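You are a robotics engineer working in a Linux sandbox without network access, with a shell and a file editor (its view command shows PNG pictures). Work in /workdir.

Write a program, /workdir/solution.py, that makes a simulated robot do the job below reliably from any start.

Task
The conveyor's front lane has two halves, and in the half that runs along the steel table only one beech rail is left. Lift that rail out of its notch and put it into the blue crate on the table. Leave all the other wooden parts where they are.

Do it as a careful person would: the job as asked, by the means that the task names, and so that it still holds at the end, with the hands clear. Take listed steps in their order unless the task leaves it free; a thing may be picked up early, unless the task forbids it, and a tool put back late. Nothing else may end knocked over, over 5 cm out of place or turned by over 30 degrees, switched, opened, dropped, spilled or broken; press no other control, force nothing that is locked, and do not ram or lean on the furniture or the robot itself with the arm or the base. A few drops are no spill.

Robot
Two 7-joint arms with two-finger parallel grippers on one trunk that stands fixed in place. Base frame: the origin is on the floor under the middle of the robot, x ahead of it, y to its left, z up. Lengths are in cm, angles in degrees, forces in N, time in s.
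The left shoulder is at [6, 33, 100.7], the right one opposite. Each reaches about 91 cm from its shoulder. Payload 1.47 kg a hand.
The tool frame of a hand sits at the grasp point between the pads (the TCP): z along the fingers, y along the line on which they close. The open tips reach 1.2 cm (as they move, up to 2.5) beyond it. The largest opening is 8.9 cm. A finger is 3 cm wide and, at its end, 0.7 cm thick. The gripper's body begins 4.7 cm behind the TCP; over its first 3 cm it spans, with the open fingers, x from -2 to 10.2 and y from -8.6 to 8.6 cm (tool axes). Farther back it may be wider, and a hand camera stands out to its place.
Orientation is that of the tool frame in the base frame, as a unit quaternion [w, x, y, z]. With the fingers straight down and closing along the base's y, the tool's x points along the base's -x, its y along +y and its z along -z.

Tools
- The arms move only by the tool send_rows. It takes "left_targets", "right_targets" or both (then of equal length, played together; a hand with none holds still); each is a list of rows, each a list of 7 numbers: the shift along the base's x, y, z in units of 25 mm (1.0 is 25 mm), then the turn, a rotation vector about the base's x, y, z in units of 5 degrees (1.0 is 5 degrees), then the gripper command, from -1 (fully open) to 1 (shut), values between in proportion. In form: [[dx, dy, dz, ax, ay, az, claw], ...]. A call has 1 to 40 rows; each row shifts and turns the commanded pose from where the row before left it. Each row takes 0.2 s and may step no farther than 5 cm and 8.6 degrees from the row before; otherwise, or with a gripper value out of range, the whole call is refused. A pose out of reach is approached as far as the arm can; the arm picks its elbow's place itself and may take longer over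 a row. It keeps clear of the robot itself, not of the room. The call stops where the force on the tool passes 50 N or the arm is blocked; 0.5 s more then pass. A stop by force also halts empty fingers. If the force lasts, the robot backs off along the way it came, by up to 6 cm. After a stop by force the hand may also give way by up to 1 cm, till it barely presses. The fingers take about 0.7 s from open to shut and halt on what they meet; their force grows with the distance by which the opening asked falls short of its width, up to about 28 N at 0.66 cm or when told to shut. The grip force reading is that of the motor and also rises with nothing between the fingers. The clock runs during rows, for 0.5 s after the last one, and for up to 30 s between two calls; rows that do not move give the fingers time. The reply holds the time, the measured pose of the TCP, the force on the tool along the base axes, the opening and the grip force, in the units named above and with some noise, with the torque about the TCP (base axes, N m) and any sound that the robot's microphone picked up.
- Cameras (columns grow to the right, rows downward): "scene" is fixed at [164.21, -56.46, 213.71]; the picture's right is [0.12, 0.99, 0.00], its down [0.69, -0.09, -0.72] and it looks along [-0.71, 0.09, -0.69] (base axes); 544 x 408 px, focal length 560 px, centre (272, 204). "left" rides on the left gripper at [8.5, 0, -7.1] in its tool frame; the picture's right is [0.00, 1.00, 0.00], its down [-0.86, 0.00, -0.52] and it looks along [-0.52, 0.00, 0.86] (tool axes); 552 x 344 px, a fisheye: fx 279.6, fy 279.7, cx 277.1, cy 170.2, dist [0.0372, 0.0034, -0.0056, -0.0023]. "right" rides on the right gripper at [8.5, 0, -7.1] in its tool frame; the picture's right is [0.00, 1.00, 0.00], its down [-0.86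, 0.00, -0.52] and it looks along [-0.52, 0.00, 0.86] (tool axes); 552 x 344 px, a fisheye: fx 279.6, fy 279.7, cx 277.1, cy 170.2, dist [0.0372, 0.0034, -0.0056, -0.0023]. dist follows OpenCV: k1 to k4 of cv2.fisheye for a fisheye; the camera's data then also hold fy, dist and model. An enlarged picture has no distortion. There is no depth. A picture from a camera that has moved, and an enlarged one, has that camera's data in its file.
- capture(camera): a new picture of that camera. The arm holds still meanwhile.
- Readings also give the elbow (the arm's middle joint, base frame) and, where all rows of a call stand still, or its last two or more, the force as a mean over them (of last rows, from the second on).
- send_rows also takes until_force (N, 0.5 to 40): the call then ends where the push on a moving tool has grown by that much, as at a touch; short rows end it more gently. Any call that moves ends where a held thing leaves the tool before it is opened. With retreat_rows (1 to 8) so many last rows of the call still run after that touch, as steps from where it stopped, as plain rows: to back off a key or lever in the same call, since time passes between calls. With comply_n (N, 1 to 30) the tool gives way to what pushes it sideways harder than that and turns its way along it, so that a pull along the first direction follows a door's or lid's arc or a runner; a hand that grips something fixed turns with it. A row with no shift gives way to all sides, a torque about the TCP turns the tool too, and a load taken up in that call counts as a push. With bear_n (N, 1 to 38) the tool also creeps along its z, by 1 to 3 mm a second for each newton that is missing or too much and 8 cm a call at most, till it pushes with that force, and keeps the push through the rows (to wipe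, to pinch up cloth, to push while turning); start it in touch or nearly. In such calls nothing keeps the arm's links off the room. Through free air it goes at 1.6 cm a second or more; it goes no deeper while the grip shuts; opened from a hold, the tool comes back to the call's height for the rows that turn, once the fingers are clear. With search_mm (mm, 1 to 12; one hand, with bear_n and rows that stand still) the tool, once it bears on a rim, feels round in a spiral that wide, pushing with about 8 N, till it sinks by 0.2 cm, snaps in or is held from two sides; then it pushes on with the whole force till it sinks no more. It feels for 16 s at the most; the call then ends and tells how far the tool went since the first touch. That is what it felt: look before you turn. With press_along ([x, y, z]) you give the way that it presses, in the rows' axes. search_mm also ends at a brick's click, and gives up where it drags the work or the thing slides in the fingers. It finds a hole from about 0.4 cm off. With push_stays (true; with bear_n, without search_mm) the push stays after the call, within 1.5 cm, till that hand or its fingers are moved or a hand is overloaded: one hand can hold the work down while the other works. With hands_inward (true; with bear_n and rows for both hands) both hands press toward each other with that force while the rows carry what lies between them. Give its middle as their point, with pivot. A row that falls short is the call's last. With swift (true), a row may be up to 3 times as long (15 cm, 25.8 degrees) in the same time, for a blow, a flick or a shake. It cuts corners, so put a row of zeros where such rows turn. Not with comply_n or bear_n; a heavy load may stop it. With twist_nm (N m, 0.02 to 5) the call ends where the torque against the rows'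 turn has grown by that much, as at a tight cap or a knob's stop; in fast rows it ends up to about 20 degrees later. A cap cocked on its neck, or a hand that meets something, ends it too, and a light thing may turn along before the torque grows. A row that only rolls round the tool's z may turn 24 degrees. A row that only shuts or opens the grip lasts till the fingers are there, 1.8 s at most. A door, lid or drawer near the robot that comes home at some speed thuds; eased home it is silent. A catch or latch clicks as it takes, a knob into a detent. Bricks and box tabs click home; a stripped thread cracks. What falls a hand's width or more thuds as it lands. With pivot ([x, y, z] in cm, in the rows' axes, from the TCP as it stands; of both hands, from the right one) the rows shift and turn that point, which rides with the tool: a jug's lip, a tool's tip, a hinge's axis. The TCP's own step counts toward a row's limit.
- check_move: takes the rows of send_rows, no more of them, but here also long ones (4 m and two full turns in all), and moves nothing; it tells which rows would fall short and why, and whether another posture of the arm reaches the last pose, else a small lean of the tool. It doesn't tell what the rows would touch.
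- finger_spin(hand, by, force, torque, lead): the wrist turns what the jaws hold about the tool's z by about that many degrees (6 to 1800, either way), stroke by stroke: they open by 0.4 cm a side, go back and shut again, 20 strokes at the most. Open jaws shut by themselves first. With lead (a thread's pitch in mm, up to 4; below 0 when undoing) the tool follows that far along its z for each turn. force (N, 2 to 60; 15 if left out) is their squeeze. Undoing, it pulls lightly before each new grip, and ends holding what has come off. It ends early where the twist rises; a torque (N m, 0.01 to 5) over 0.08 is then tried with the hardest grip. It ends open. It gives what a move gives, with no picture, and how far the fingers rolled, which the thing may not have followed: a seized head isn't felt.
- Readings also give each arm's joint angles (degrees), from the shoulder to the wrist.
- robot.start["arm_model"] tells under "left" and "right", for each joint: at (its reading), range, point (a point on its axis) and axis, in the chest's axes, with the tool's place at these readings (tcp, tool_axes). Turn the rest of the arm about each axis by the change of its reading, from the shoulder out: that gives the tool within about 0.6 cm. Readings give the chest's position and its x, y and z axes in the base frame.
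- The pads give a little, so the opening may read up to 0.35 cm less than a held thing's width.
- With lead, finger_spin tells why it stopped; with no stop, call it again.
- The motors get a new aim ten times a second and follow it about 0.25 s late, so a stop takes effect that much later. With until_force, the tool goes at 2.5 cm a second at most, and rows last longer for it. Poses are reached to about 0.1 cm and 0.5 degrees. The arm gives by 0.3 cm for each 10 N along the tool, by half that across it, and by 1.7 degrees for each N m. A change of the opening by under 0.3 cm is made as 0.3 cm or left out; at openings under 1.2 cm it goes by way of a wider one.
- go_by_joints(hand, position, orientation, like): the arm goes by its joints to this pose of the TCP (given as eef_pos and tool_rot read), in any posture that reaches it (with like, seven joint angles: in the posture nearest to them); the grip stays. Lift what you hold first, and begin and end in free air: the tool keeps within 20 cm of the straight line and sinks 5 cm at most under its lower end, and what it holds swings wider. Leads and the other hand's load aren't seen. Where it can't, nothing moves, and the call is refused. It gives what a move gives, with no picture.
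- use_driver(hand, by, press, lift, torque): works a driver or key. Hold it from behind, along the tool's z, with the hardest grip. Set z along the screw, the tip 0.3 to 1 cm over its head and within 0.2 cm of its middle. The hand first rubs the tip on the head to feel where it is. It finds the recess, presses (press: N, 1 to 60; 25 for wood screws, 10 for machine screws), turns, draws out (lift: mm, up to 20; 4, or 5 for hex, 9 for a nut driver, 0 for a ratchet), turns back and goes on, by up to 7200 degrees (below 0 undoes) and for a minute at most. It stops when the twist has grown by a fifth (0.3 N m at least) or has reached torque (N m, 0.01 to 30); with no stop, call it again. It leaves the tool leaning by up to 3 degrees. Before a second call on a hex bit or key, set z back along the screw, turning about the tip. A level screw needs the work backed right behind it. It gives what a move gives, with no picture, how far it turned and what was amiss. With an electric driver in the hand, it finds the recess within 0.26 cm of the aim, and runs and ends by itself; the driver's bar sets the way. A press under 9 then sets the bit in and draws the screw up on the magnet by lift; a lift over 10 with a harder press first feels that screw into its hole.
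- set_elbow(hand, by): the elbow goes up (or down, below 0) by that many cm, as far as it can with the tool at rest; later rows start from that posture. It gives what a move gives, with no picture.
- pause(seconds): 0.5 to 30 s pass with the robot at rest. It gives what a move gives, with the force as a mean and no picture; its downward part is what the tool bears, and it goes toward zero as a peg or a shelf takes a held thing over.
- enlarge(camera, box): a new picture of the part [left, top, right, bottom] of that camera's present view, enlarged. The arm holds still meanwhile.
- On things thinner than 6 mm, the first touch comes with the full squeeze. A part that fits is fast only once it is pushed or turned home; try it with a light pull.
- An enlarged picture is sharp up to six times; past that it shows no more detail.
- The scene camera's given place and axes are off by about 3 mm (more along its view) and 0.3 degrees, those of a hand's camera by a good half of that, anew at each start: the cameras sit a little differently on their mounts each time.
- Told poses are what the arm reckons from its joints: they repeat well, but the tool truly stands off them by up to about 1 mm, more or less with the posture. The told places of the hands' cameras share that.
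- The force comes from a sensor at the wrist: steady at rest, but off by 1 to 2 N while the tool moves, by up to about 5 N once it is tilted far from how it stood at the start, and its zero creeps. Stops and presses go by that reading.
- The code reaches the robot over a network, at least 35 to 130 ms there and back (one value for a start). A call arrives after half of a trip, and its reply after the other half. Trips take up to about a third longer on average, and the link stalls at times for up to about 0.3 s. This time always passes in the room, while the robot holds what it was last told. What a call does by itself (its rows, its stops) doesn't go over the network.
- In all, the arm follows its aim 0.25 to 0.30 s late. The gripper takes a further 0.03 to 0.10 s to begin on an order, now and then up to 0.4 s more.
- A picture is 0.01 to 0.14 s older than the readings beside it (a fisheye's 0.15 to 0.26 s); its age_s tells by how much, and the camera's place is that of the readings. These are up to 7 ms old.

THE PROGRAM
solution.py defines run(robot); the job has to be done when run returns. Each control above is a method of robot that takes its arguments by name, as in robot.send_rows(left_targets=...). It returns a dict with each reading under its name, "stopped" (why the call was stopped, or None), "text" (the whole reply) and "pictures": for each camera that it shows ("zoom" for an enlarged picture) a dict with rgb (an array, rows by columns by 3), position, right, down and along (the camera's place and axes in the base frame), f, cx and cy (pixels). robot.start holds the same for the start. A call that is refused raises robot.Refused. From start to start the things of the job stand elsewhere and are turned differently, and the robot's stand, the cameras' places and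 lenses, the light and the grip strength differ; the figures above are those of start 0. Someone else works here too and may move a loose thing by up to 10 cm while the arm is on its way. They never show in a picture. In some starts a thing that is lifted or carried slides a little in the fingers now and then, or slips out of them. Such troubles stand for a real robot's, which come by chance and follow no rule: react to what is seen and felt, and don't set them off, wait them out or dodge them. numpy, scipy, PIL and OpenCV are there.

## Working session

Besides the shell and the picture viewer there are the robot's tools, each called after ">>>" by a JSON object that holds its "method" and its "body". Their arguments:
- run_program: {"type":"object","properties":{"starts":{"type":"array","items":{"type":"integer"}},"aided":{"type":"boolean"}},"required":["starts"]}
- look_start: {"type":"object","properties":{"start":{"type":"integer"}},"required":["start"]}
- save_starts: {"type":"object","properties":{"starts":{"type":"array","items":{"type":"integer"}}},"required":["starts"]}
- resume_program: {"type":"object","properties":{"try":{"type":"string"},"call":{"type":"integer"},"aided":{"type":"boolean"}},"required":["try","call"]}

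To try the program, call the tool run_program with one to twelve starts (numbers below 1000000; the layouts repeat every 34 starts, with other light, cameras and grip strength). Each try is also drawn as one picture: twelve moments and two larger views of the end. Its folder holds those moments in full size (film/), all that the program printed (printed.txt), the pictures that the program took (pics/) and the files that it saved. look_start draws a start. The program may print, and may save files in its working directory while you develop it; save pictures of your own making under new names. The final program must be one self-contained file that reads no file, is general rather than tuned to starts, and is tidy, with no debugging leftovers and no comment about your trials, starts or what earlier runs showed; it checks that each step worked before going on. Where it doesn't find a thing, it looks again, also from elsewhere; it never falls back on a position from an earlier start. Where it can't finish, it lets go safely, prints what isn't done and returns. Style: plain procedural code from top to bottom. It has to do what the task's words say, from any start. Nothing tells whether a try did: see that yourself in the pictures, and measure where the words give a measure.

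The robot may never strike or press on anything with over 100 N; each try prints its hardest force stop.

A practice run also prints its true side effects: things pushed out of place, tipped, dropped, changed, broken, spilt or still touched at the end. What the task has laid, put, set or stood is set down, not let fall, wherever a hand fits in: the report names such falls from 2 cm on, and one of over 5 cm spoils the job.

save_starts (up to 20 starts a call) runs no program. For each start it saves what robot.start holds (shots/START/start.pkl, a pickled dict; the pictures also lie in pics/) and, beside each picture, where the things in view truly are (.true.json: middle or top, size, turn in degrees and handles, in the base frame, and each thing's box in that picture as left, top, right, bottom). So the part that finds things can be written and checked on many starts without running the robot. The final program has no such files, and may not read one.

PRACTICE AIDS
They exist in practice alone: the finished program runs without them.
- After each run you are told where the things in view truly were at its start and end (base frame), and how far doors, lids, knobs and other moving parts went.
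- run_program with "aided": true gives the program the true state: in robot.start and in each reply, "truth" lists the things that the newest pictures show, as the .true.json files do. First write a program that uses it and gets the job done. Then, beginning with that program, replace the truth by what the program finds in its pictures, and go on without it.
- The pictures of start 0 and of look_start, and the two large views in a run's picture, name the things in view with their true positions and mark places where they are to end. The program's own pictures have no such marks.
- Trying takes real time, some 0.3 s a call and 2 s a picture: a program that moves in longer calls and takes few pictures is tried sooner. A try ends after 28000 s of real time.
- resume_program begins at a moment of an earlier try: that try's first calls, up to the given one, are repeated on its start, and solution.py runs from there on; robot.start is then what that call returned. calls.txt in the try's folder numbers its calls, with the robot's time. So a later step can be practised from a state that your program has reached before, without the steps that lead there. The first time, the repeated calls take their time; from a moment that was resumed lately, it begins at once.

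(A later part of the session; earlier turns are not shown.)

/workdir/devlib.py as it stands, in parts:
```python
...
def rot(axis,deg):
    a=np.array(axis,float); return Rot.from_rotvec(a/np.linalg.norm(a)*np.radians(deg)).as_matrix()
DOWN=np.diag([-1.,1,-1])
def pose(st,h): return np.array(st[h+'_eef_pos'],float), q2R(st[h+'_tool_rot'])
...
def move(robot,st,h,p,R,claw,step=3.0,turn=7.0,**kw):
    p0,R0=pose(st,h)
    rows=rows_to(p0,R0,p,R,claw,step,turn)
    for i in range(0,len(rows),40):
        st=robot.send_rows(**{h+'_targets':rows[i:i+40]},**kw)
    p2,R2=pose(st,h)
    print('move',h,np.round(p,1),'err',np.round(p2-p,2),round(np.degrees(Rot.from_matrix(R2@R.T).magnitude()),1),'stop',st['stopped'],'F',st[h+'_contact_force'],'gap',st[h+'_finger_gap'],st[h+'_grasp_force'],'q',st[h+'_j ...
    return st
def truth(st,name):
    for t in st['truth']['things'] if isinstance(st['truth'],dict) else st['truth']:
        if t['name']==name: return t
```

View /workdir/pics/a.png

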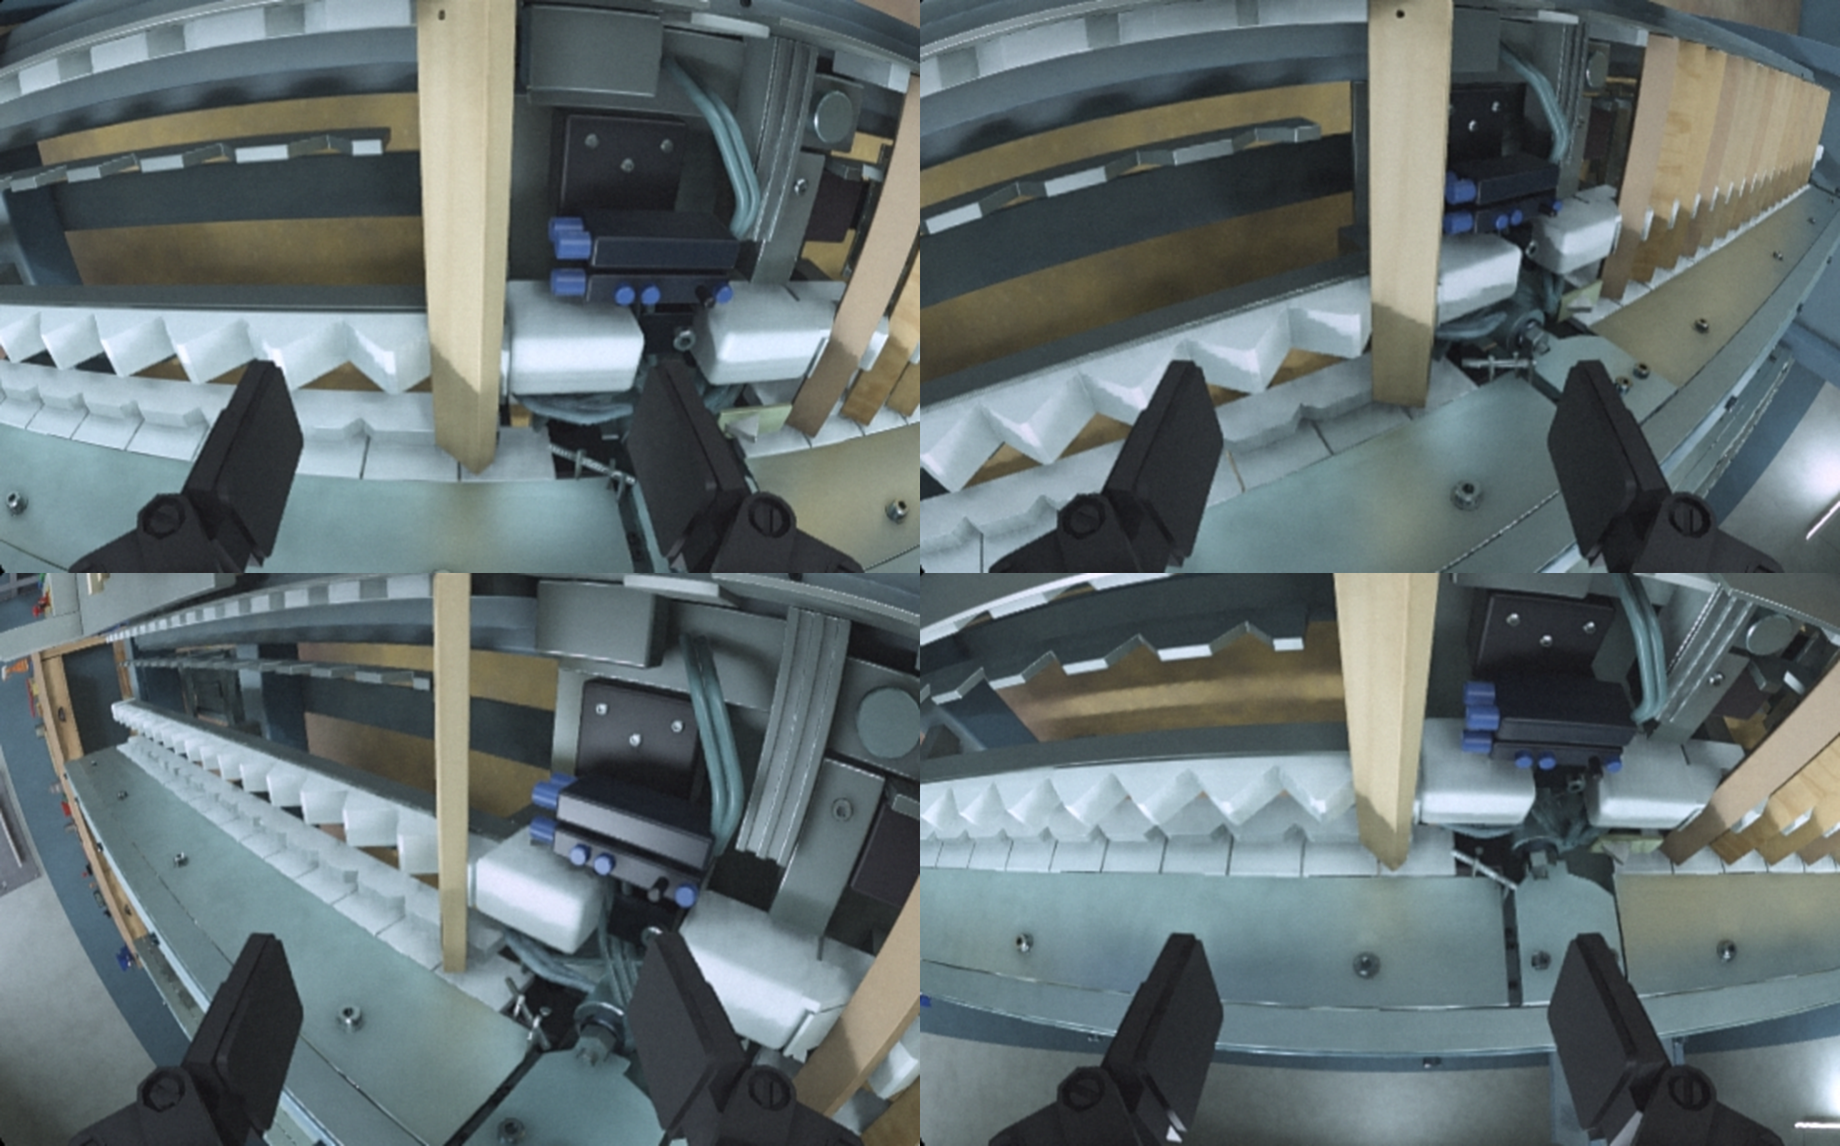

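View /workdir/pics/b.png

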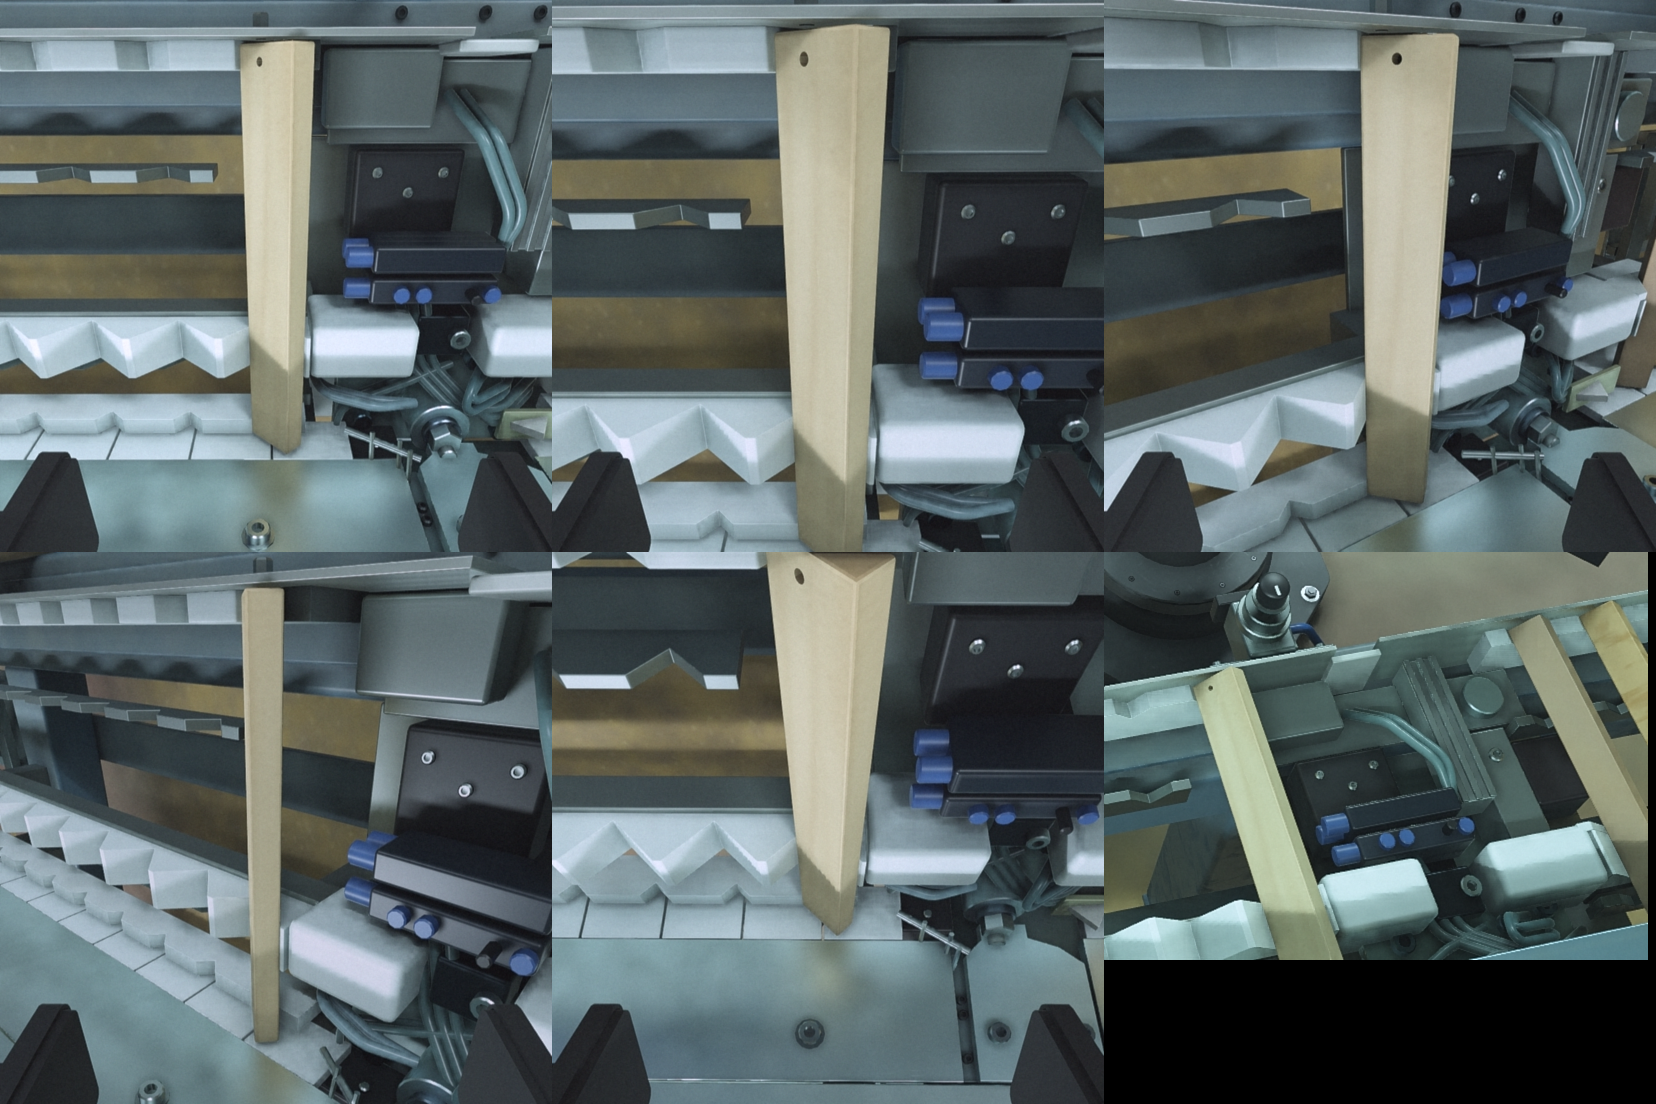

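```bash
cd /workdir; cat > camlib.py <<'E'
import numpy as np, cv2, json
from PIL import Image
def load(path):
    c=json.load(open(path+'.json')); c={k:(np.array(v) if isinstance(v,list) else v) for k,v in c.items()}
    c['rgb']=np.array(Image.open(path+'.png').convert('RGB')); return c
def project(c,P):
    d=np.asarray(P,float)-c['position']; x,y,z=d@c['right'],d@c['down'],d@c['along']
    if c.get('model')=='fisheye':
        r=np.hypot(x,y)+1e-9; t=np.arctan2(r,z); k=c['dist']; t2=t*t
        s=t*(1+t2*(k[0]+t2*(k[1]+t2*(k[2]+t2*k[3]))))/r
    else: s=1/np.maximum(z,1e-3)
    return np.stack([c['cx']+c['f']*x*s,c['cy']+c.get('fy',c['f'])*y*s],-1)
def ray(c,px):
    x=(px[0]-c['cx'])/c['f']; y=(px[1]-c['cy'])/c.get('fy',c['f'])
    if c.get('model')=='fisheye':
        td=np.hypot(x,y); t=td; k=c['dist']
        for _ in range(20): t=td/(1+k[0]*t**2+k[1]*t**4+k[2]*t**6+k[3]*t**8)
        x,y,z=x/td*np.sin(t),y/td*np.sin(t),np.cos(t)
    else: z=1
    d=x*c['right']+y*c['down']+z*c['along']; return d/np.linalg.norm(d)
def tri(obs):
    A=np.zeros((3,3));b=np.zeros(3)
    for p,d in obs:
        M=np.eye(3)-np.outer(d,d);A+=M;b+=M@p
    X=np.linalg.solve(A,b); return X,[round(float(np.linalg.norm(np.cross(X-p,d))),2) for p,d in obs]
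E
cat > t1.py <<'E'
from camlib import *; from devlib import rot
d='runs/004_start1/pics/'
C={k:load(d+k+'_zoom') for k in ['003','007','010','014','017','021']}
C.update({k:load(d+k+'_left') for k in ['005','009','013','016']})
Z=rot([0,0,1],45); o=np.array([58.9,32.4,0])
F={'blue knob':{'003':(355,254),'007':(391,325),'010':(357,270),'014':(365,298),'017':(380,190)},
'plate screw':{'003':(407,192),'007':(456,238),'010':(370,199),'014':(465,238),'017':(463,120)},
'strip end':{'003':(213,177),'007':(189,220),'010':(205,207),'014':(238,182),'017':(186,129)},
'greybox':{'003':(433,128),'007':(495,151),'014':(497,150),'017':(524,50)},
'guard end':{'003':(475,28),'010':(480,30),'014':(470,8)},
'wall bolt':{'003':(256,531),'009':(327.6,295.8),'013':(209.4,267),'016':(267.6,235.2)},
'hole':{'003':(259,62),'007':(252,59),'010':(293,58),'017':(247,24)},
'tooth':{'003':(214,352),'007':(206,463),'010':(251,410),'017':(217,304)},
'cyl':{'003':(417,340),'007':(468,432),'014':(392,402),'010':(417,345)},
'far ridge':{'003':(286,453),'010':(319,503),'014':(255,491),'017':(286,382)},
'valve knob2':{'003':(402,296),'007':(449,381),'010':(401,302),'014':(398,365),'017':(454,265)},
}
for n,f in F.items():
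    X,e=tri([(C[k]['position'],ray(C[k],p)) for k,p in f.items()]); print(n,np.round(Z.T@(X-o),1),e)
# top beam bolts from the scene views of several starts
import json
def lane(s):
    t=json.load(open(f'shots/{s}/pics/000_scene.true.json'))['things'][0]
    return rot([0,0,1],t['yaw']),np.array(t['centre'])*[1,1,0]
obs=[]
for s,p in [(0,(387,311)),(25,(957-544,325)),(2,(1564-1088,358)),(14,(1558-1088,242)),(3,(459,792-408))]:
    c=load(f'shots/{s}/pics/000_scene');Z,o=lane(s); obs.append((Z.T@(c['position']-o),Z.T@ray(c,p)))
print(tri(obs[:3]))
obs=[]
for s,p in [(0,(244,271)),(1,(778-544,326)),(13,(763-544,305)),(22,(803-544,1579-1224)),(24,(361,264))]:
    c=load(f'shots/{s}/pics/000_scene');Z,o=lane(s); r=ray(c,p); print('table corner',np.round(Z.T@(c['position']+r*(74-c['position'][2])/r[2]-o),1))
# ortho views
for s,z in [(0,74),(25,74),(14,74)]:
    pass
E
python3 t1.py
```

```text
blue knob [-1.4  6.2 70.2] [0.26, 0.38, 0.55, 0.24, 1.01]
plate screw [-4.9 10.  67.3] [0.05, 0.04, 0.02, 0.05, 0.03]
strip end [-6.6 -4.1 70.2] [0.06, 0.03, 0.04, 0.05, 0.02]
greybox [-9.4 10.9 68.3] [0.07, 0.15, 0.16, 0.15]
guard end [-14.6  10.7  73.8] [0.02, 0.04, 0.04]
wall bolt [13.7 -1.1 82.8] [0.14, 0.23, 0.12, 0.08]
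hole [-13.2  -0.7  73.2] [0.05, 0.03, 0.06, 0.03]
tooth [ 5.2 -3.9 73.4] [0.61, 0.67, 0.43, 0.66]
cyl [ 3.6 10.1 73.8] [0.55, 0.14, 0.95, 0.5]
far ridge [14.   1.  74.9] [0.08, 0.14, 0.02, 0.12]
valve knob2 [ 1.1  9.7 72.3] [0.39, 0.44, 0.24, 0.21, 1.17]
(array([-0.88963435, 21.10154155, 65.72528625]), [9.16, 5.92, 14.71])
table corner [-14.3 -32.4  74. ]
table corner [-15.9 -31.1  74. ]
table corner [-14.5 -29.5  74. ]
table corner [-16.5 -31.4  74. ]
table corner [-15.8 -30.4  74. ]
```

```bash
cd /workdir; cat > t2.py <<'E'
from camlib import *; from devlib import rot
import json
d='runs/004_start1/pics/'
def lane(s):
    t=json.load(open(f'shots/{s}/pics/000_scene.true.json'))['things'][0]
    return rot([0,0,1],t['yaw']),np.array(t['centre'])*[1,1,0]
def show(c,s,pts):
    Z,o=lane(s)
    for n,p in pts.items():
        r=Z.T@ray(c,p); q=Z.T@(c['position']-o)
        print(n,[ (u,round(q[2]+r[2]*(u-q[0])/r[0],1)) for u in (12,13,14,14.5,15,16,18,22)])
show(load(d+'016_left'),1,{'wall bottom':(267,(875-573)/1.667),'wall top':(267,(1012-573)/1.667),'beam top':(267,(1050-573)/1.667)})
show(load(d+'005_left'),1,{'wall bottom':(277,481/1.667)})
show(load('shots/25/pics/000_scene'),25,{'beam near':(300,316),'beam far':(300,344)})
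show(load('shots/0/pics/000_scene'),0,{'beam near':(272,316),'beam far':(272,333)})
W=Image.new('RGB',(1632,816))
for i,s in enumerate([14,24]):
    W.paste(Image.open(f'shots/{s}/pics/000_scene.png').crop((272,100,544,372)).resize((816,816),Image.LANCZOS),(816*i,0))
W.save('pics/a.png')
E
python3 t2.py
```

```text
wall bottom [(12, np.float64(75.9)), (13, np.float64(75.5)), (14, np.float64(75.1)), (14.5, np.float64(74.9)), (15, np.float64(74.7)), (16, np.float64(74.3)), (18, np.float64(73.5)), (22, np.float64(72.0))]
wall top [(12, np.float64(86.8)), (13, np.float64(86.7)), (14, np.float64(86.6)), (14.5, np.float64(86.6)), (15, np.float64(86.5)), (16, np.float64(86.5)), (18, np.float64(86.3)), (22, np.float64(86.0))]
beam top [(12, np.float64(89.6)), (13, np.float64(89.6)), (14, np.float64(89.6)), (14.5, np.float64(89.6)), (15, np.float64(89.6)), (16, np.float64(89.6)), (18, np.float64(89.6)), (22, np.float64(89.6))]
wall bottom [(12, np.float64(76.7)), (13, np.float64(76.1)), (14, np.float64(75.4)), (14.5, np.float64(75.0)), (15, np.float64(74.7)), (16, np.float64(74.0)), (18, np.float64(72.6)), (22, np.float64(69.8))]
beam near [(12, np.float64(87.9)), (13, np.float64(89.1)), (14, np.float64(90.4)), (14.5, np.float64(91.0)), (15, np.float64(91.6)), (16, np.float64(92.8)), (18, np.float64(95.3)), (22, np.float64(100.2))]
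beam far [(12, np.float64(79.6)), (13, np.float64(81.0)), (14, np.float64(82.4)), (14.5, np.float64(83.1)), (15, np.float64(83.8)), (16, np.float64(85.2)), (18, np.float64(88.1)), (22, np.float64(93.7))]
beam near [(12, np.float64(85.9)), (13, np.float64(87.4)), (14, np.float64(88.9)), (14.5, np.float64(89.6)), (15, np.float64(90.3)), (16, np.float64(91.8)), (18, np.float64(94.7)), (22, np.float64(100.5))]
beam far [(12, np.float64(77.7)), (13, np.float64(79.2)), (14, np.float64(80.8)), (14.5, np.float64(81.6)), (15, np.float64(82.3)), (16, np.float64(83.9)), (18, np.float64(87.0)), (22, np.float64(93.2))]
```

View /workdir/pics/a.png

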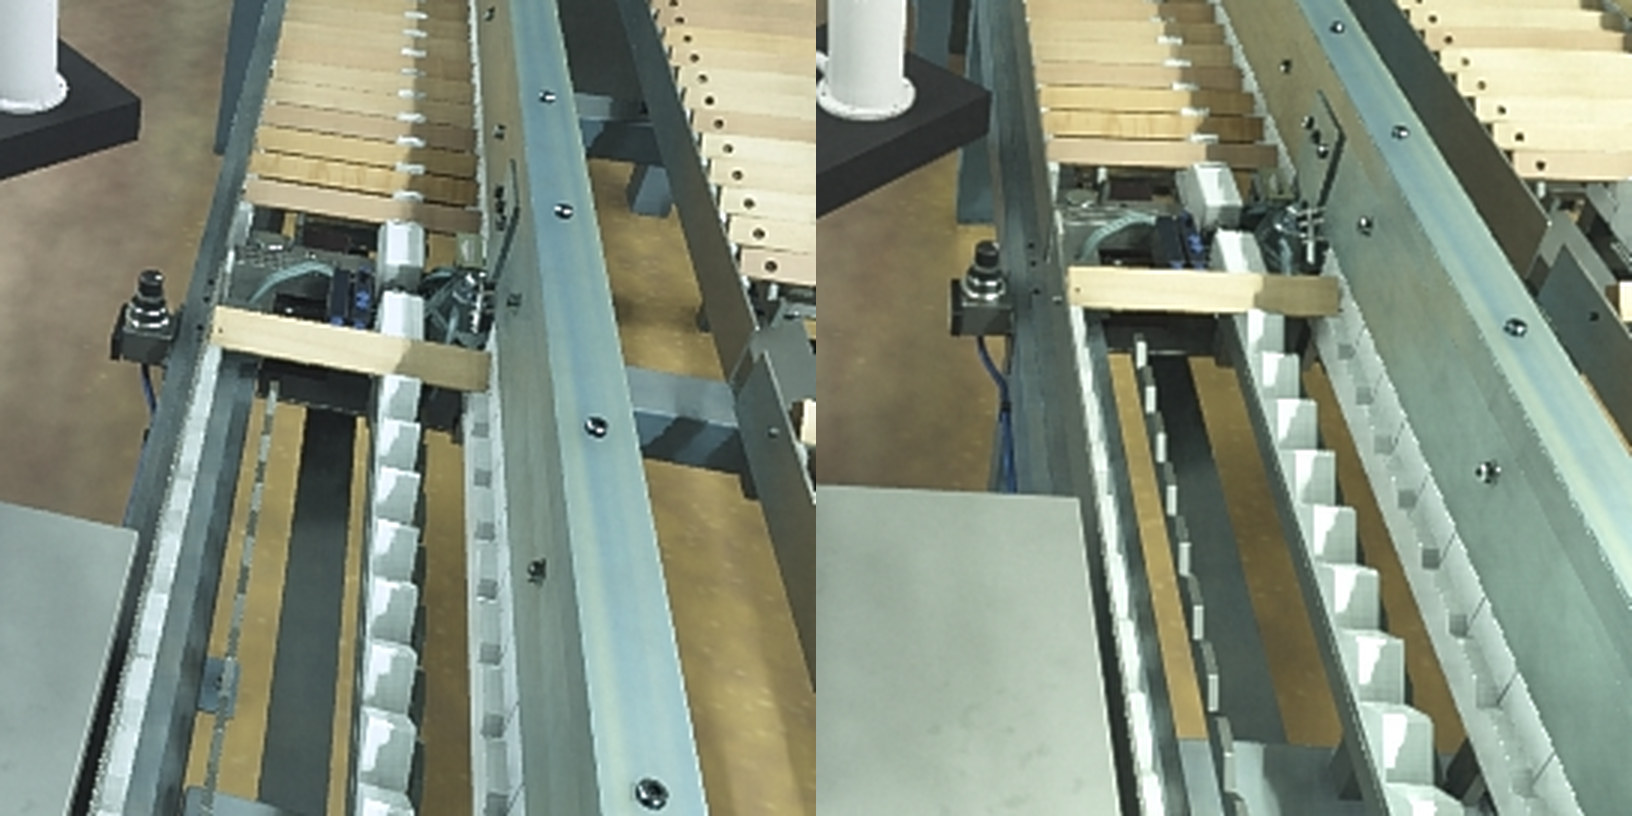

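```bash
cd /workdir; cat > kin.py <<'E'
import numpy as np, pickle, json
from scipy.spatial.transform import Rotation as Rot
from scipy.optimize import least_squares
from devlib import *
def rv(a,t):
    K=np.array([[0,-a[2],a[1]],[a[2],0,-a[0]],[-a[1],a[0],0]]); return np.eye(3)+np.sin(t)*K+(1-np.cos(t))*K@K
def fk(m,q):
    R=np.eye(3);t=np.zeros(3);pts=[]
    for a,p,q0,qi in zip(m['axis'],m['point'],m['at'],q):
        a=np.array(a);a/=np.linalg.norm(a);p=np.array(p);pts.append(R@p+t+[0,0,100.7])
        Ri=rv(a,np.radians(qi-q0)); t=R@(p-Ri@p)+t; R=R@Ri
    return R@np.array(m['tcp'])+t+[0,0,100.7],R@np.array(m['tool_axes']).T,pts
def ik(m,p,R,q0):
    lo,hi=np.array(m['range']).T
    def f(q):
        a,b,_=fk(m,q); return np.r_[a-p,Rot.from_matrix(b@R.T).as_rotvec()*30,(q-q0)*0.001]
    r=least_squares(f,np.clip(q0,lo+2.1,hi-2.1),bounds=(lo+2,hi-2))
    return r.x,np.linalg.norm(r.fun[:6])
def path(m,q,ways,show=True):
    for n,p,R in ways:
        p0,R0,_=fk(m,q); w=Rot.from_matrix(R@R0.T).as_rotvec(); worst=0
        for s in np.linspace(0,1,9)[1:]:
            q,e=ik(m,p0+s*(p-p0),Rot.from_rotvec(w*s).as_matrix()@R0,q); worst=max(worst,e)
        if show: print('   ',n,round(e,2),round(worst,2),np.round(q).astype(int),'elbow',np.round(fk(m,q)[2][3]))
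    return q
if __name__=='__main__':
    for s in [1,4,8,7,15,23]:
        d=pickle.load(open(f'shots/{s}/start.pkl','rb')); t=json.load(open(f'shots/{s}/pics/000_scene.true.json'))['things']
        c=np.array(t[0]['centre']);Z=rot([0,0,1],t[0]['yaw']);u,v,w=Z.T
        print(s,c,t[1])
        m=d['arm_model']['left']
        R=Z@DOWN; Rg=rot(u,-45)@R; g=c-6*u
        H=np.array([58,0,100.]);Rh=rot([1,0,0],-45)@DOWN
        path(m,np.array(m['at']),[('look',c+Z@[-6,0,22],R),('pre',g-8*Rg[:,2],Rg),('grip',g,Rg),('up',g+[0,0,5],Rg),('out',g-6*u+[0,0,22],Rg),('hand',H-[6,0,0],Rh)])
        print('  flipped')
        F=rot([0,0,1],180)
        path(m,np.array(m['at']),[('look',c+Z@[-6,0,22],R),('l2',c+Z@[-6,0,22],rot(w,90)@R),('pre',g-8*Rg[:,2],Rg@F),('grip',g,Rg@F),('up',g+[0,0,5],Rg@F),('out',g-6*u+[0,0,22],Rg@F),('hand',H-[6,0,0],Rh@F)])
        m=d['arm_model']['right']; Rr=rot([1,0,0],45)@DOWN@F
        k=np.array(t[1]['top']); y=(t[1]['yaw']+90)%180-90; Rk=rot(w,y)@DOWN@F
        print('  right')
        path(m,np.array(m['at']),[('turn',np.array([45,-25,115.]),rot(w,-90)@DOWN),('pre',H-10*Rr[:,2],Rr),('take',H,Rr),('over',k+[0,0,22],Rk),('down',k+[0,0,1.5],Rk)])
E
python3 kin.py
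```

```text
1 [58.9 32.4 72.8] {'name': 'good crate', 'top': [56.1, -41.8, 75.2], 'size': [36.2, 26.2], 'yaw': -140.0}
    look 0.0 0.0 [  50    7  -46  115    5   61 -133] elbow [ 13.  30. 129.]
    pre 0.0 0.0 [ -87   48   70  153    7   -7 -173] elbow [ 12.  56. 119.]
    grip 0.0 0.0 [ -66   58   57  143    6  -17 -173] elbow [ 21.  55. 114.]
    up 0.0 0.0 [ -72   49   65  146    9  -12 -169] elbow [ 18.  54. 118.]
    out 0.0 0.0 [-115   33  119  155   11    8 -146] elbow [  4.  48. 127.]
    hand 0.0 0.0 [ -52   34   86  118    9   36 -160] elbow [ 21.  43. 125.]
  flipped
    look 0.0 0.0 [  50    7  -46  115    5   61 -133] elbow [ 13.  30. 129.]
    l2 0.0 0.0 [ 57   8 -53 114   7  61 -45] elbow [ 13.  29. 129.]
    pre 0.0 0.0 [ 38  18 -48 144 102  47 -52] elbow [ 18.  28. 127.]
    grip 0.0 0.0 [ 36  34 -40 134 116  52 -54] elbow [ 24.  24. 123.]
    up 0.0 0.0 [ 40  24 -43 137 108  46 -48] elbow [ 20.  26. 126.]
    out 0.0 0.0 [ 38 -19 -30 150  60  20  -2] elbow [  3.  38. 130.]
    hand 0.0 0.0 [ 48   7 -26 114  57  55 -11] elbow [ 13.  28. 129.]
  right
    turn 0.0 0.0 [ 51 -16 -32 101  -8  93 -70] elbow [  6. -38. 130.]
    pre 0.0 0.0 [ 45  13 -38  97  55  74  -9] elbow [ 16. -28. 128.]
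    take 0.0 0.0 [ 49  20 -34 100  62  64 -12] elbow [ 17. -24. 127.]
    over 0.0 0.0 [ 38  11 -51 107   9  66 -57] elbow [ 16. -31. 129.]
    down 0.0 0.0 [ 27  32 -38 118  30  40 -71] elbow [ 24. -27. 123.]
4 [69.5 35.9 72.8] {'name': 'good crate', 'top': [59.6, -38.8, 75.2], 'size': [36.2, 26.2], 'yaw': 64.0}
    look 0.0 0.0 [  30   29  -37   87   18   70 -145] elbow [ 23.  27. 124.]
    pre 0.0 0.0 [ -71   50   60  130    9    4 -173] elbow [ 18.  54. 117.]
    grip 0.0 0.0 [ -56   60   52  120    9   -2 -173] elbow [ 25.  53. 113.]
    up 0.0 0.0 [ -59   52   56  123   11    2 -170] elbow [ 23.  52. 116.]
    out 0.0 0.0 [ -84   28   87  133   19   15 -157] elbow [ 13.  46. 126.]
    hand 0.0 0.0 [ -51   32   85  118   12   36 -162] elbow [ 20.  42. 125.]
  flipped
    look 0.0 0.0 [  30   29  -37   87   18   70 -145] elbow [ 23.  27. 124.]
    l2 0.0 0.0 [ 40  35 -52  86  28  73 -61] elbow [ 23.  24. 123.]
    pre 0.0 0.0 [ 26  34 -42 122  98  55 -41] elbow [ 25.  28. 123.]
    grip 0.0 0.0 [ 25  46 -36 113 107  53 -42] elbow [ 29.  26. 118.]
    up 0.0 0.0 [ 28  39 -39 115 101  52 -37] elbow [ 27.  26. 121.]
    out 0.0 0.0 [ 44   5 -47 127  70  37 -11] elbow [ 13.  31. 130.]
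    hand 0.0 0.0 [ 56   8 -34 114  59  56 -11] elbow [ 13.  28. 129.]
  right
    turn 0.0 0.0 [ 51 -16 -32 101  -9  93 -70] elbow [  6. -38. 130.]
    pre 0.0 0.0 [ 45  13 -38  97  55  74  -9] elbow [ 16. -28. 128.]
    take 0.0 0.0 [ 49  20 -34 100  62  64 -12] elbow [ 17. -24. 127.]
    over 0.0 0.0 [ 34  18 -46  99  14  68 -80] elbow [ 18. -29. 127.]
    down 0.0 0.0 [ 27  36 -35 111  30  43 -90] elbow [ 26. -26. 122.]
8 [62.4 28.9 72.8] {'name': 'good crate', 'top': [70.6, -28.5, 75.2], 'size': [36.2, 26.2], 'yaw': -113.0}
    look 0.0 0.0 [  42   15  -37  105   10   63 -133] elbow [ 17.  28. 128.]
    pre 0.0 0.0 [ -74   48   68  147   14  -11 -173] elbow [ 17.  54. 119.]
    grip 0.0 0.0 [ -56   59   57  137   12  -18 -173] elbow [ 24.  53. 113.]
    up 0.0 0.0 [ -60   50   62  139   15  -13 -169] elbow [ 22.  52. 118.]
    out 0.0 0.0 [ -99   27  111  148   21    6 -150] elbow [  9.  45. 128.]
    hand 0.0 0.0 [ -51   32   85  118   12   36 -162] elbow [ 20.  42. 125.]
  flipped
    look 0.0 0.0 [  42   15  -37  105   10   63 -133] elbow [ 17.  28. 128.]
    l2 0.0 0.0 [ 53  17 -49 105  15  64 -46] elbow [ 16.  26. 128.]
    pre 0.0 0.0 [ 38  21 -42 138 106  45 -48] elbow [ 19.  27. 127.]
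    grip 0.0 0.0 [ 36  36 -35 128 117  47 -50] elbow [ 25.  23. 122.]
    up 0.0 0.0 [ 39  28 -38 130 109  43 -44] elbow [ 21.  25. 125.]
    out 0.0 0.0 [ 46 -10 -33 142  67  19  -3] elbow [  7.  36. 130.]
    hand 0.0 0.0 [ 50   7 -29 114  58  56 -11] elbow [ 13.  28. 129.]
  right
    turn 0.0 0.0 [ 50 -16 -31 101  -8  93 -70] elbow [  6. -38. 130.]
    pre 0.0 0.0 [ 45  13 -38  97  55  74  -9] elbow [ 16. -28. 128.]
    take 0.0 0.0 [ 49  20 -34 100  62  64 -12] elbow [ 17. -24. 127.]
    over 0.0 0.0 [ 26  43 -39  62  26  83 -75] elbow [ 28. -26. 119.]
    down 0.0 0.0 [ 27  54 -34  78  33  57 -80] elbow [ 31. -24. 114.]
7 [65.9 39.5 72.8] {'name': 'good crate', 'top': [74.0, -19.9, 75.2], 'size': [36.2, 26.2], 'yaw': 52.0}
    look 0.0 0.0 [  29   21  -37   97   14   66 -146] elbow [ 20.  29. 127.]
    pre 0.0 0.0 [ -82   51   63  135    3    6 -173] elbow [ 14.  56. 117.]
    grip 0.0 0.0 [ -66   59   54  127    3   -1 -173] elbow [ 21.  56. 113.]
    up 0.0 0.0 [ -70   52   59  129    5    3 -170] elbow [ 19.  55. 117.]
    out 0.0 0.0 [-100   33   97  139   11   17 -155] elbow [  8.  49. 126.]
    hand 0.0 0.0 [ -52   35   86  118    8   36 -159] elbow [ 21.  43. 125.]
  flipped
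    look 0.0 0.0 [  29   21  -37   97   14   66 -146] elbow [ 20.  29. 127.]
    l2 0.0 0.0 [ 40  26 -52  97  21  68 -62] elbow [ 21.  26. 126.]
    pre 0.0 0.0 [ 21  30 -42 127  94  56 -46] elbow [ 24.  30. 124.]
    grip 0.0 0.0 [ 21  42 -35 119 104  55 -47] elbow [ 28.  28. 120.]
    up 0.0 0.0 [ 23  34 -38 121  98  53 -42] elbow [ 26.  28. 123.]
    out 0.0 0.0 [ 36  -3 -42 134  64  36 -12] elbow [ 10.  35. 130.]
    hand 0.0 0.0 [ 49   7 -27 114  58  56 -11] elbow [ 13.  28. 129.]
  right
    turn 0.0 0.0 [ 15 -13  -3 101  -1  93 -78] elbow [  4. -34. 130.]
    pre 0.0 0.0 [15 10 -4 98 49 70 -6] elbow [ 16. -31. 129.]
    take 0.0 0.0 [ 21  17   0 101  52  57  -8] elbow [ 19. -28. 127.]
    over 0.23 0.23 [ 11  61  -1  23   1  96 -41] elbow [ 34. -28. 110.]
    down 0.0 0.0 [ 11  59  -1  59   1  61 -41] elbow [ 33. -28. 111.]
15 [69.5 35.9 72.8] {'name': 'good crate', 'top': [74.3, -25.1, 75.2], 'size': [36.2, 26.2], 'yaw': 24.0}
    look 0.0 0.0 [  24   27  -29   87   14   69 -142] elbow [ 23.  28. 125.]
    pre 0.0 0.0 [ -71   50   60  130    9    4 -173] elbow [ 18.  54. 117.]
    grip 0.0 0.0 [ -56   60   52  120    9   -2 -173] elbow [ 25.  53. 113.]
    up 0.0 0.0 [ -59   52   56  123   11    2 -170] elbow [ 23.  52. 116.]
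    out 0.0 0.0 [ -84   28   87  133   19   15 -157] elbow [ 13.  46. 126.]
    hand 0.0 0.0 [ -51   32   85  118   12   36 -162] elbow [ 20.  42. 125.]
  flipped
    look 0.0 0.0 [  24   27  -29   87   14   69 -142] elbow [ 23.  28. 125.]
    l2 0.0 0.0 [ 35  32 -44  86  23  71 -58] elbow [ 23.  25. 124.]
    pre 0.0 0.0 [ 20  31 -35 122  96  51 -42] elbow [ 25.  29. 123.]
    grip 0.0 0.0 [ 20  44 -30 112 105  49 -43] elbow [ 29.  27. 119.]
    up 0.0 0.0 [ 22  36 -32 115  98  48 -38] elbow [ 26.  28. 122.]
    out 0.0 0.0 [ 35   4 -37 127  69  36 -11] elbow [ 13.  32. 130.]
    hand 0.0 0.0 [ 47   7 -25 114  57  55 -11] elbow [ 13.  28. 129.]
  right
    turn 0.0 0.0 [ 33 -14 -18 101  -4  93 -74] elbow [  5. -36. 130.]
    pre 0.0 0.0 [ 31  11 -22  98  52  72  -8] elbow [ 16. -29. 129.]
    take 0.0 0.0 [ 35  17 -18 101  57  60 -10] elbow [ 18. -26. 127.]
    over 0.0 0.0 [ 14  58 -27  30  23  94 -23] elbow [ 33. -29. 112.]
    down 0.0 0.0 [ 21  61 -26  61  26  63 -29] elbow [ 33. -25. 111.]
23 [65.9 32.4 72.8] {'name': 'good crate', 'top': [58.1, -41.1, 75.2], 'size': [36.2, 26.2], 'yaw': -39.0}
    look 0.0 0.0 [  27   20  -26   97    9   65 -136] elbow [ 20.  28. 127.]
    pre 0.0 0.0 [ -73   49   64  139   11   -3 -173] elbow [ 17.  54. 118.]
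    grip 0.0 0.0 [ -57   59   55  129   10  -10 -173] elbow [ 24.  53. 113.]
    up 0.0 0.0 [ -60   51   59  132   13   -6 -170] elbow [ 22.  52. 117.]
    out 0.0 0.0 [ -92   27   99  141   19   10 -154] elbow [ 11.  46. 127.]
    hand 0.0 0.0 [ -51   33   85  118   11   36 -162] elbow [ 20.  42. 125.]
  flipped
    look 0.0 0.0 [  27   20  -26   97    9   65 -136] elbow [ 20.  28. 127.]
    l2 0.0 0.0 [ 38  22 -39  97  15  66 -50] elbow [ 20.  26. 126.]
    pre 0.0 0.0 [ 23  25 -32 130  99  45 -46] elbow [ 22.  29. 126.]
    grip 0.0 0.0 [ 23  38 -27 120 109  45 -48] elbow [ 27.  27. 121.]
    up 0.0 0.0 [ 25  30 -29 123 102  43 -42] elbow [ 24.  27. 124.]
    out 0.0 0.0 [ 34  -3 -29 135  69  28  -8] elbow [ 10.  33. 130.]
    hand 0.0 0.0 [ 42   7 -20 114  57  55 -10] elbow [ 13.  29. 129.]
  right
    turn 0.0 0.0 [ 45 -15 -28 101  -7  93 -72] elbow [  5. -37. 130.]
    pre 0.0 0.0 [ 41  12 -33  98  54  73  -9] elbow [ 16. -28. 128.]
    take 0.0 0.0 [ 45  19 -29 100  61  63 -11] elbow [ 18. -25. 127.]
    over 0.0 0.0 [ 38  17 -52 103  14  68  20] elbow [ 18. -29. 128.]
    down 0.0 0.0 [ 28  35 -39 114  33  42   8] elbow [ 25. -26. 122.]
```

```bash
cd /workdir; cat devlib.py > solution.py; cat >> solution.py <<'E'
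FLIP=np.diag([-1.,-1,1])
def claw(g): return 1-2*g/8.9
def unwind(robot,st,h):
    m=robot.start['arm_model'][h]; a=np.array(m['axis'][6]); t=-st[h+'_joint angles'][6]
    n=int(np.ceil(abs(t)/20))
    z=pose(st,h)[1][:,2]; z=z*np.sign(z@a)
    return robot.send_rows(**{h+'_targets':[[0,0,0,*map(float,z*t/n/5),-1]]*n})
def grip(robot,h,c,n=3):
    st=robot.send_rows(**{h+'_targets':[[0,0,0,0,0,0,c]]*n}); print('grip',h,c,st[h+'_finger_gap'],st[h+'_grasp_force'],st[h+'_contact_force'],st[h+'_ft_torque'],st['stopped']); return st
def log(st,h=None):
    r=truth(st,'short beech rail'); k=truth(st,'good crate')
    print('   truth',r and (r['centre'],r['yaw'],r['tilt']),k and (k['top'],k['yaw']))
    if h and r:
        p,R=pose(st,h); print('   in hand',np.round(R.T@(np.array(r['centre'])-p),2))
    if 'sound' in st['text'] or 'heard' in st['text']: print([l for l in st['text'].split('\n') if 'sound' in l or 'heard' in l])
def run(robot):
    st=robot.start; log(st)
    r=truth(st,'short beech rail'); c=np.array(r['centre']); Z=rot([0,0,1],r['yaw'])
    u,v,w=Z.T
    st=unwind(robot,st,'left'); st=unwind(robot,st,'right')
    h='left'
    R=Z@DOWN@FLIP
    st=move(robot,st,h,c+Z@[-3.6,0,22],rot(v,-31)@R,-1); st=robot.capture(camera=h); log(st)
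    c=np.array(truth(st,'short beech rail')['centre'])
    Rg=rot(u,-45)@R; g=c-6.5*u-1.2*Rg[:,2]
    st=move(robot,st,h,g-9*Rg[:,2],Rg,claw(4.2)); st=robot.capture(camera=h); log(st)
    st=move(robot,st,h,g,Rg,claw(4.2),step=1,until_force=6); log(st)
    st=grip(robot,h,1); st=robot.capture(camera=h); log(st,h)
    st=move(robot,st,h,g+[0,0,5],Rg,1,step=1); log(st,h)
    st=move(robot,st,h,g+[0,0,6]-4*u,Rg,1,step=1); log(st,h)
    st=move(robot,st,h,g+[0,0,22]-5*u,Rg,1); log(st,h)
    H=np.array([60,0,100.]); Rl=rot([1,0,0],-45)@DOWN@FLIP; Rr=rot([1,0,0],45)@DOWN@FLIP
    st=move(robot,st,h,H-[6.5,0,0]-1.2*Rl[:,2],Rl,1); st=robot.capture(camera=h); log(st,h)
    if st['left_finger_gap']<1: print('LOST'); robot.capture(camera='scene'); return
    c=np.array(truth(st,'short beech rail')['centre'])
    h='right'; g=c+[1,0,0]-1.4*Rr[:,2]
    st=move(robot,st,h,g-12*Rr[:,2],Rr,claw(7)); st=robot.capture(camera=h); log(st,'left')
    st=move(robot,st,h,g,Rr,claw(7),step=1,until_force=6); log(st,'left')
    st=grip(robot,h,1); robot.capture(camera='scene'); st=robot.capture(camera=h); log(st,h)
    st=grip(robot,'left',claw(5)); log(st,h)
    p,R=pose(st,'left'); st=move(robot,st,'left',p-12*R[:,2],R,claw(5)); log(st,h)
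    st=move(robot,st,'left',[42,28,112],DOWN@FLIP,-1); log(st,h)
    k=truth(st,'good crate'); y=(k['yaw']+90)%180-90; Rk=rot(w,y)@DOWN@FLIP; k=np.array(k['top'])
    st=move(robot,st,h,k+[0,0,23],Rk,1); st=robot.capture(camera=h); log(st,h)
    k=truth(st,'good crate'); y=(k['yaw']+90)%180-90; Rk=rot(w,y)@DOWN@FLIP; k=np.array(k['top'])
    st=move(robot,st,h,k+[0,0,22]+Rk[:,0],Rk,1); log(st,h)
    st=move(robot,st,h,k+[0,0,5]+Rk[:,0],Rk,1,step=2); log(st,h)
    st=move(robot,st,h,k+[0,0,1.5]+Rk[:,0],Rk,1,step=.3,until_force=4); log(st,h)
    st=grip(robot,h,claw(6.5)); log(st,h)
    st=move(robot,st,h,k+[0,0,22],Rk,claw(6.5)); st=robot.capture(camera=h); log(st,h)
E
```

```text
(no output)
```

>>> {"method": "run_program", "body": {"starts": [1], "aided": true}}

```text
start 1: the program crashed; ended at 8 s after 4 calls; force stops 0; side effects: none; picture: runs/005_start1/film.png
truly, at the start (base frame, cm): short beech rail middle [58.9, 32.4, 72.8], turned 45.0 degrees; good crate top [56.1, -41.8, 75.2], turned -140.0 degrees
truly, at the end (base frame, cm): short beech rail middle [58.9, 32.4, 72.8], turned 45.0 degrees; good crate top [56.1, -41.8, 75.2], turned -140.0 degrees; pressure knob middle [37.6, 22.5, 70.5], turned to 1440.0 degrees (shut 0.0, open 1440.0); white plastic chip middle [52.7, 56.0, 73.8], turned -33.0 degrees; thin beech stretcher middle [39.0, 52.3, 72.5], turned 45.0 degrees; stained beech stretcher middle [34.1, 57.0, 72.5], turned 45.0 degrees
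truly, parts that move: pressure knob turns from 0 (shut) to 1440 (open) degrees: 1440 at the start, 1440 to 1440 on the way, 1440 at the end
   truth ([58.9, 32.4, 72.8], 45.0, 45) ([56.1, -41.8, 75.2], -140.0)
move left [56.4 29.9 94.8] err [ 0.07  0.06 -0.1 ] 0.5 stop None F [-0.1, 0.0, 0.3] gap 8.89 0.2 q [16.0, -1.5, -4.6, 128.9, -40.4, 41.8, 85.0] t 7.7
   truth ([58.9, 32.4, 72.8], 45.0, 45) ([56.1, -41.8, 75.2], -140.0)
Traceback (most recent call last):
  File "solution.py", line 51, in run
    st=move(robot,st,h,g-9*Rg[:,2],Rg,claw(4.2)); st=robot.capture(camera=h); log(st)
  File "solution.py", line 16, in move
    p0,R0=pose(st,h)
          ~~~~^^^^^^
  File "solution.py", line 10, in pose
    def pose(st,h): return np.array(st[h+'_eef_pos'],float), q2R(st[h+'_tool_rot'])
                                    ~~^^^^^^^^^^^^^^
KeyError: 'left_eef_pos'
```

```bash
cd /workdir; sed -i 's/st=robot.capture(camera=h)/st={**st,**robot.capture(camera=h)}/g' solution.py
```

```text
(no output)
```

>>> {"method": "run_program", "body": {"starts": [1], "aided": true}}

```text
start 1: the program ran to its end; ended at 56 s after 31 calls; force stops 0; side effects: none; picture: runs/006_start1/film.png
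truly, at the start (base frame, cm): short beech rail middle [58.9, 32.4, 72.8], turned 45.0 degrees; good crate top [56.1, -41.8, 75.2], turned -140.0 degrees
truly, at the end (base frame, cm): short beech rail middle [56.1, -41.7, 76.1], turned 40.0 degrees; good crate top [56.1, -41.8, 75.2], turned -140.0 degrees; blue crate middle [56.1, -41.8, 82.5], turned -140.0 degrees; thin beech stretcher middle [80.0, -47.9, 74.9], turned 48.0 degrees; thin beech stretcher middle [87.5, -52.9, 74.9], turned 44.0 degrees; pressure knob middle [37.6, 22.5, 70.5], turned to 1440.0 degrees (shut 0.0, open 1440.0)
truly, parts that move: pressure knob turns from 0 (shut) to 1440 (open) degrees: 1440 at the start, 1440 to 1440 on the way, 1440 at the end
n hand [ 6.5  -0.01  1.18]
grip right 1 4.2 28.2 [0.2, 0.1, 1.4] [-0.1, 0.04, -0.1] None
   truth ([60.0, 0.0, 100.0], 0.0, 45) ([56.1, -41.8, 75.2], -140.0)
   in hand [-1.05 -0.    1.36]
grip left -0.12359550561797739 5.04 0.1 [-0.2, 0.0, 0.3] [0.02, -0.03, -0.04] None
   truth ([60.0, 0.0, 99.9], 0.0, 45) ([56.1, -41.8, 75.2], -140.0)
   in hand [-1.08 -0.02  1.4 ]
move left [ 53.6   9.2 109.4] err [ 0.01  0.1  -0.04] 0.2 stop None F [-0.3, 0.0, -0.3] gap 5.04 0.0 q [37.3, 1.0, -28.0, 106.0, 47.6, 72.0, -5.7] t 40.5
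   truth ([60.0, 0.0, 99.8], 0.0, 45) ([56.1, -41.8, 75.2], -140.0)
   in hand [-1.08  0.03  1.42]
move left [ 42  28 112] err [ 0.02 -0.02 -0.03] 0.4 stop None F [0.1, -0.1, 0.3] gap 8.89 0.1 q [33.5, -23.1, -19.5, 113.0, -7.5, 88.6, 15.7] t 42.7
   truth ([60.0, 0.0, 99.8], 0.0, 45) ([56.1, -41.8, 75.2], -140.0)
   in hand [-1.09  0.04  1.43]
move right [ 56.1 -41.8  98.2] err [-0.07  0.1   0.01] 0.3 stop None F [0.4, 0.5, 0.1] gap 4.2 27.9 q [25.9, 8.4, -37.9, 106.4, 5.5, 67.1, -54.1] t 46.2
   truth ([55.2, -42.4, 96.8], 40.0, 1) ([56.1, -41.8, 75.2], -140.0)
   in hand [-1.08 -0.    1.41]
move right [ 56.9 -41.2  97.2] err [ 0.04 -0.05  0.01] 0.4 stop None F [-0.3, 0.2, 0.2] gap 4.2 27.8 q [25.6, 10.6, -37.5, 105.6, 6.9, 66.1, -53.8] t 47.2
   truth ([56.1, -41.9, 95.8], 39.0, 1) ([56.1, -41.8, 75.2], -140.0)
   in hand [-1.06  0.01  1.41]
move right [ 56.9 -41.2  80.2] err [ 0.04  0.01 -0.02] 0.2 stop None F [0.5, -0.1, 0.2] gap 4.2 27.6 q [21.6, 25.8, -32.4, 116.9, 20.4, 42.7, -63.4] t 49.6
   truth ([56.1, -41.8, 78.8], 40.0, 0) ([56.1, -41.8, 75.2], -140.0)
   in hand [-1.04 -0.02  1.38]
move right [ 56.9 -41.2  76.7] err [0.02 0.09 0.93] 0.2 stop stopped in row 11 (right hand): the force on the tool changed by as much as was asked; the commanded pose now lies on the row's line, as far along as the tool got F [0.0, 0.3, 0.2] gap 4.2 27.5 q [20.0, 28.9, -30.2, 117.2, 22.6, 39.5, -64.7] t 52.5
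   truth ([56.1, -41.7, 76.2], 40.0, 0) ([56.1, -41.8, 75.2], -140.0)
   in hand [-1.01 -0.02  1.43]
grip right -0.4606741573033708 6.51 0.2 [0.4, 0.2, 0.6] [-0.02, 0.05, 0.0] None
   truth ([56.1, -41.7, 76.1], 40.0, 0) ([56.1, -41.8, 75.2], -140.0)
   in hand [-1.02 -0.03  1.53]
move right [ 56.1 -41.8  97.2] err [-0.06 -0.02 -0.01] 0.1 stop None F [0.5, 0.3, 0.3] gap 6.51 0.1 q [24.1, 8.7, -36.2, 107.5, 5.8, 65.5, -54.2] t 56.0
   truth ([56.1, -41.7, 76.1], 40.0, 0) ([56.1, -41.8, 75.2], -140.0)
   in hand [ 1.100e-01 -1.000e-02  2.109e+01]
```

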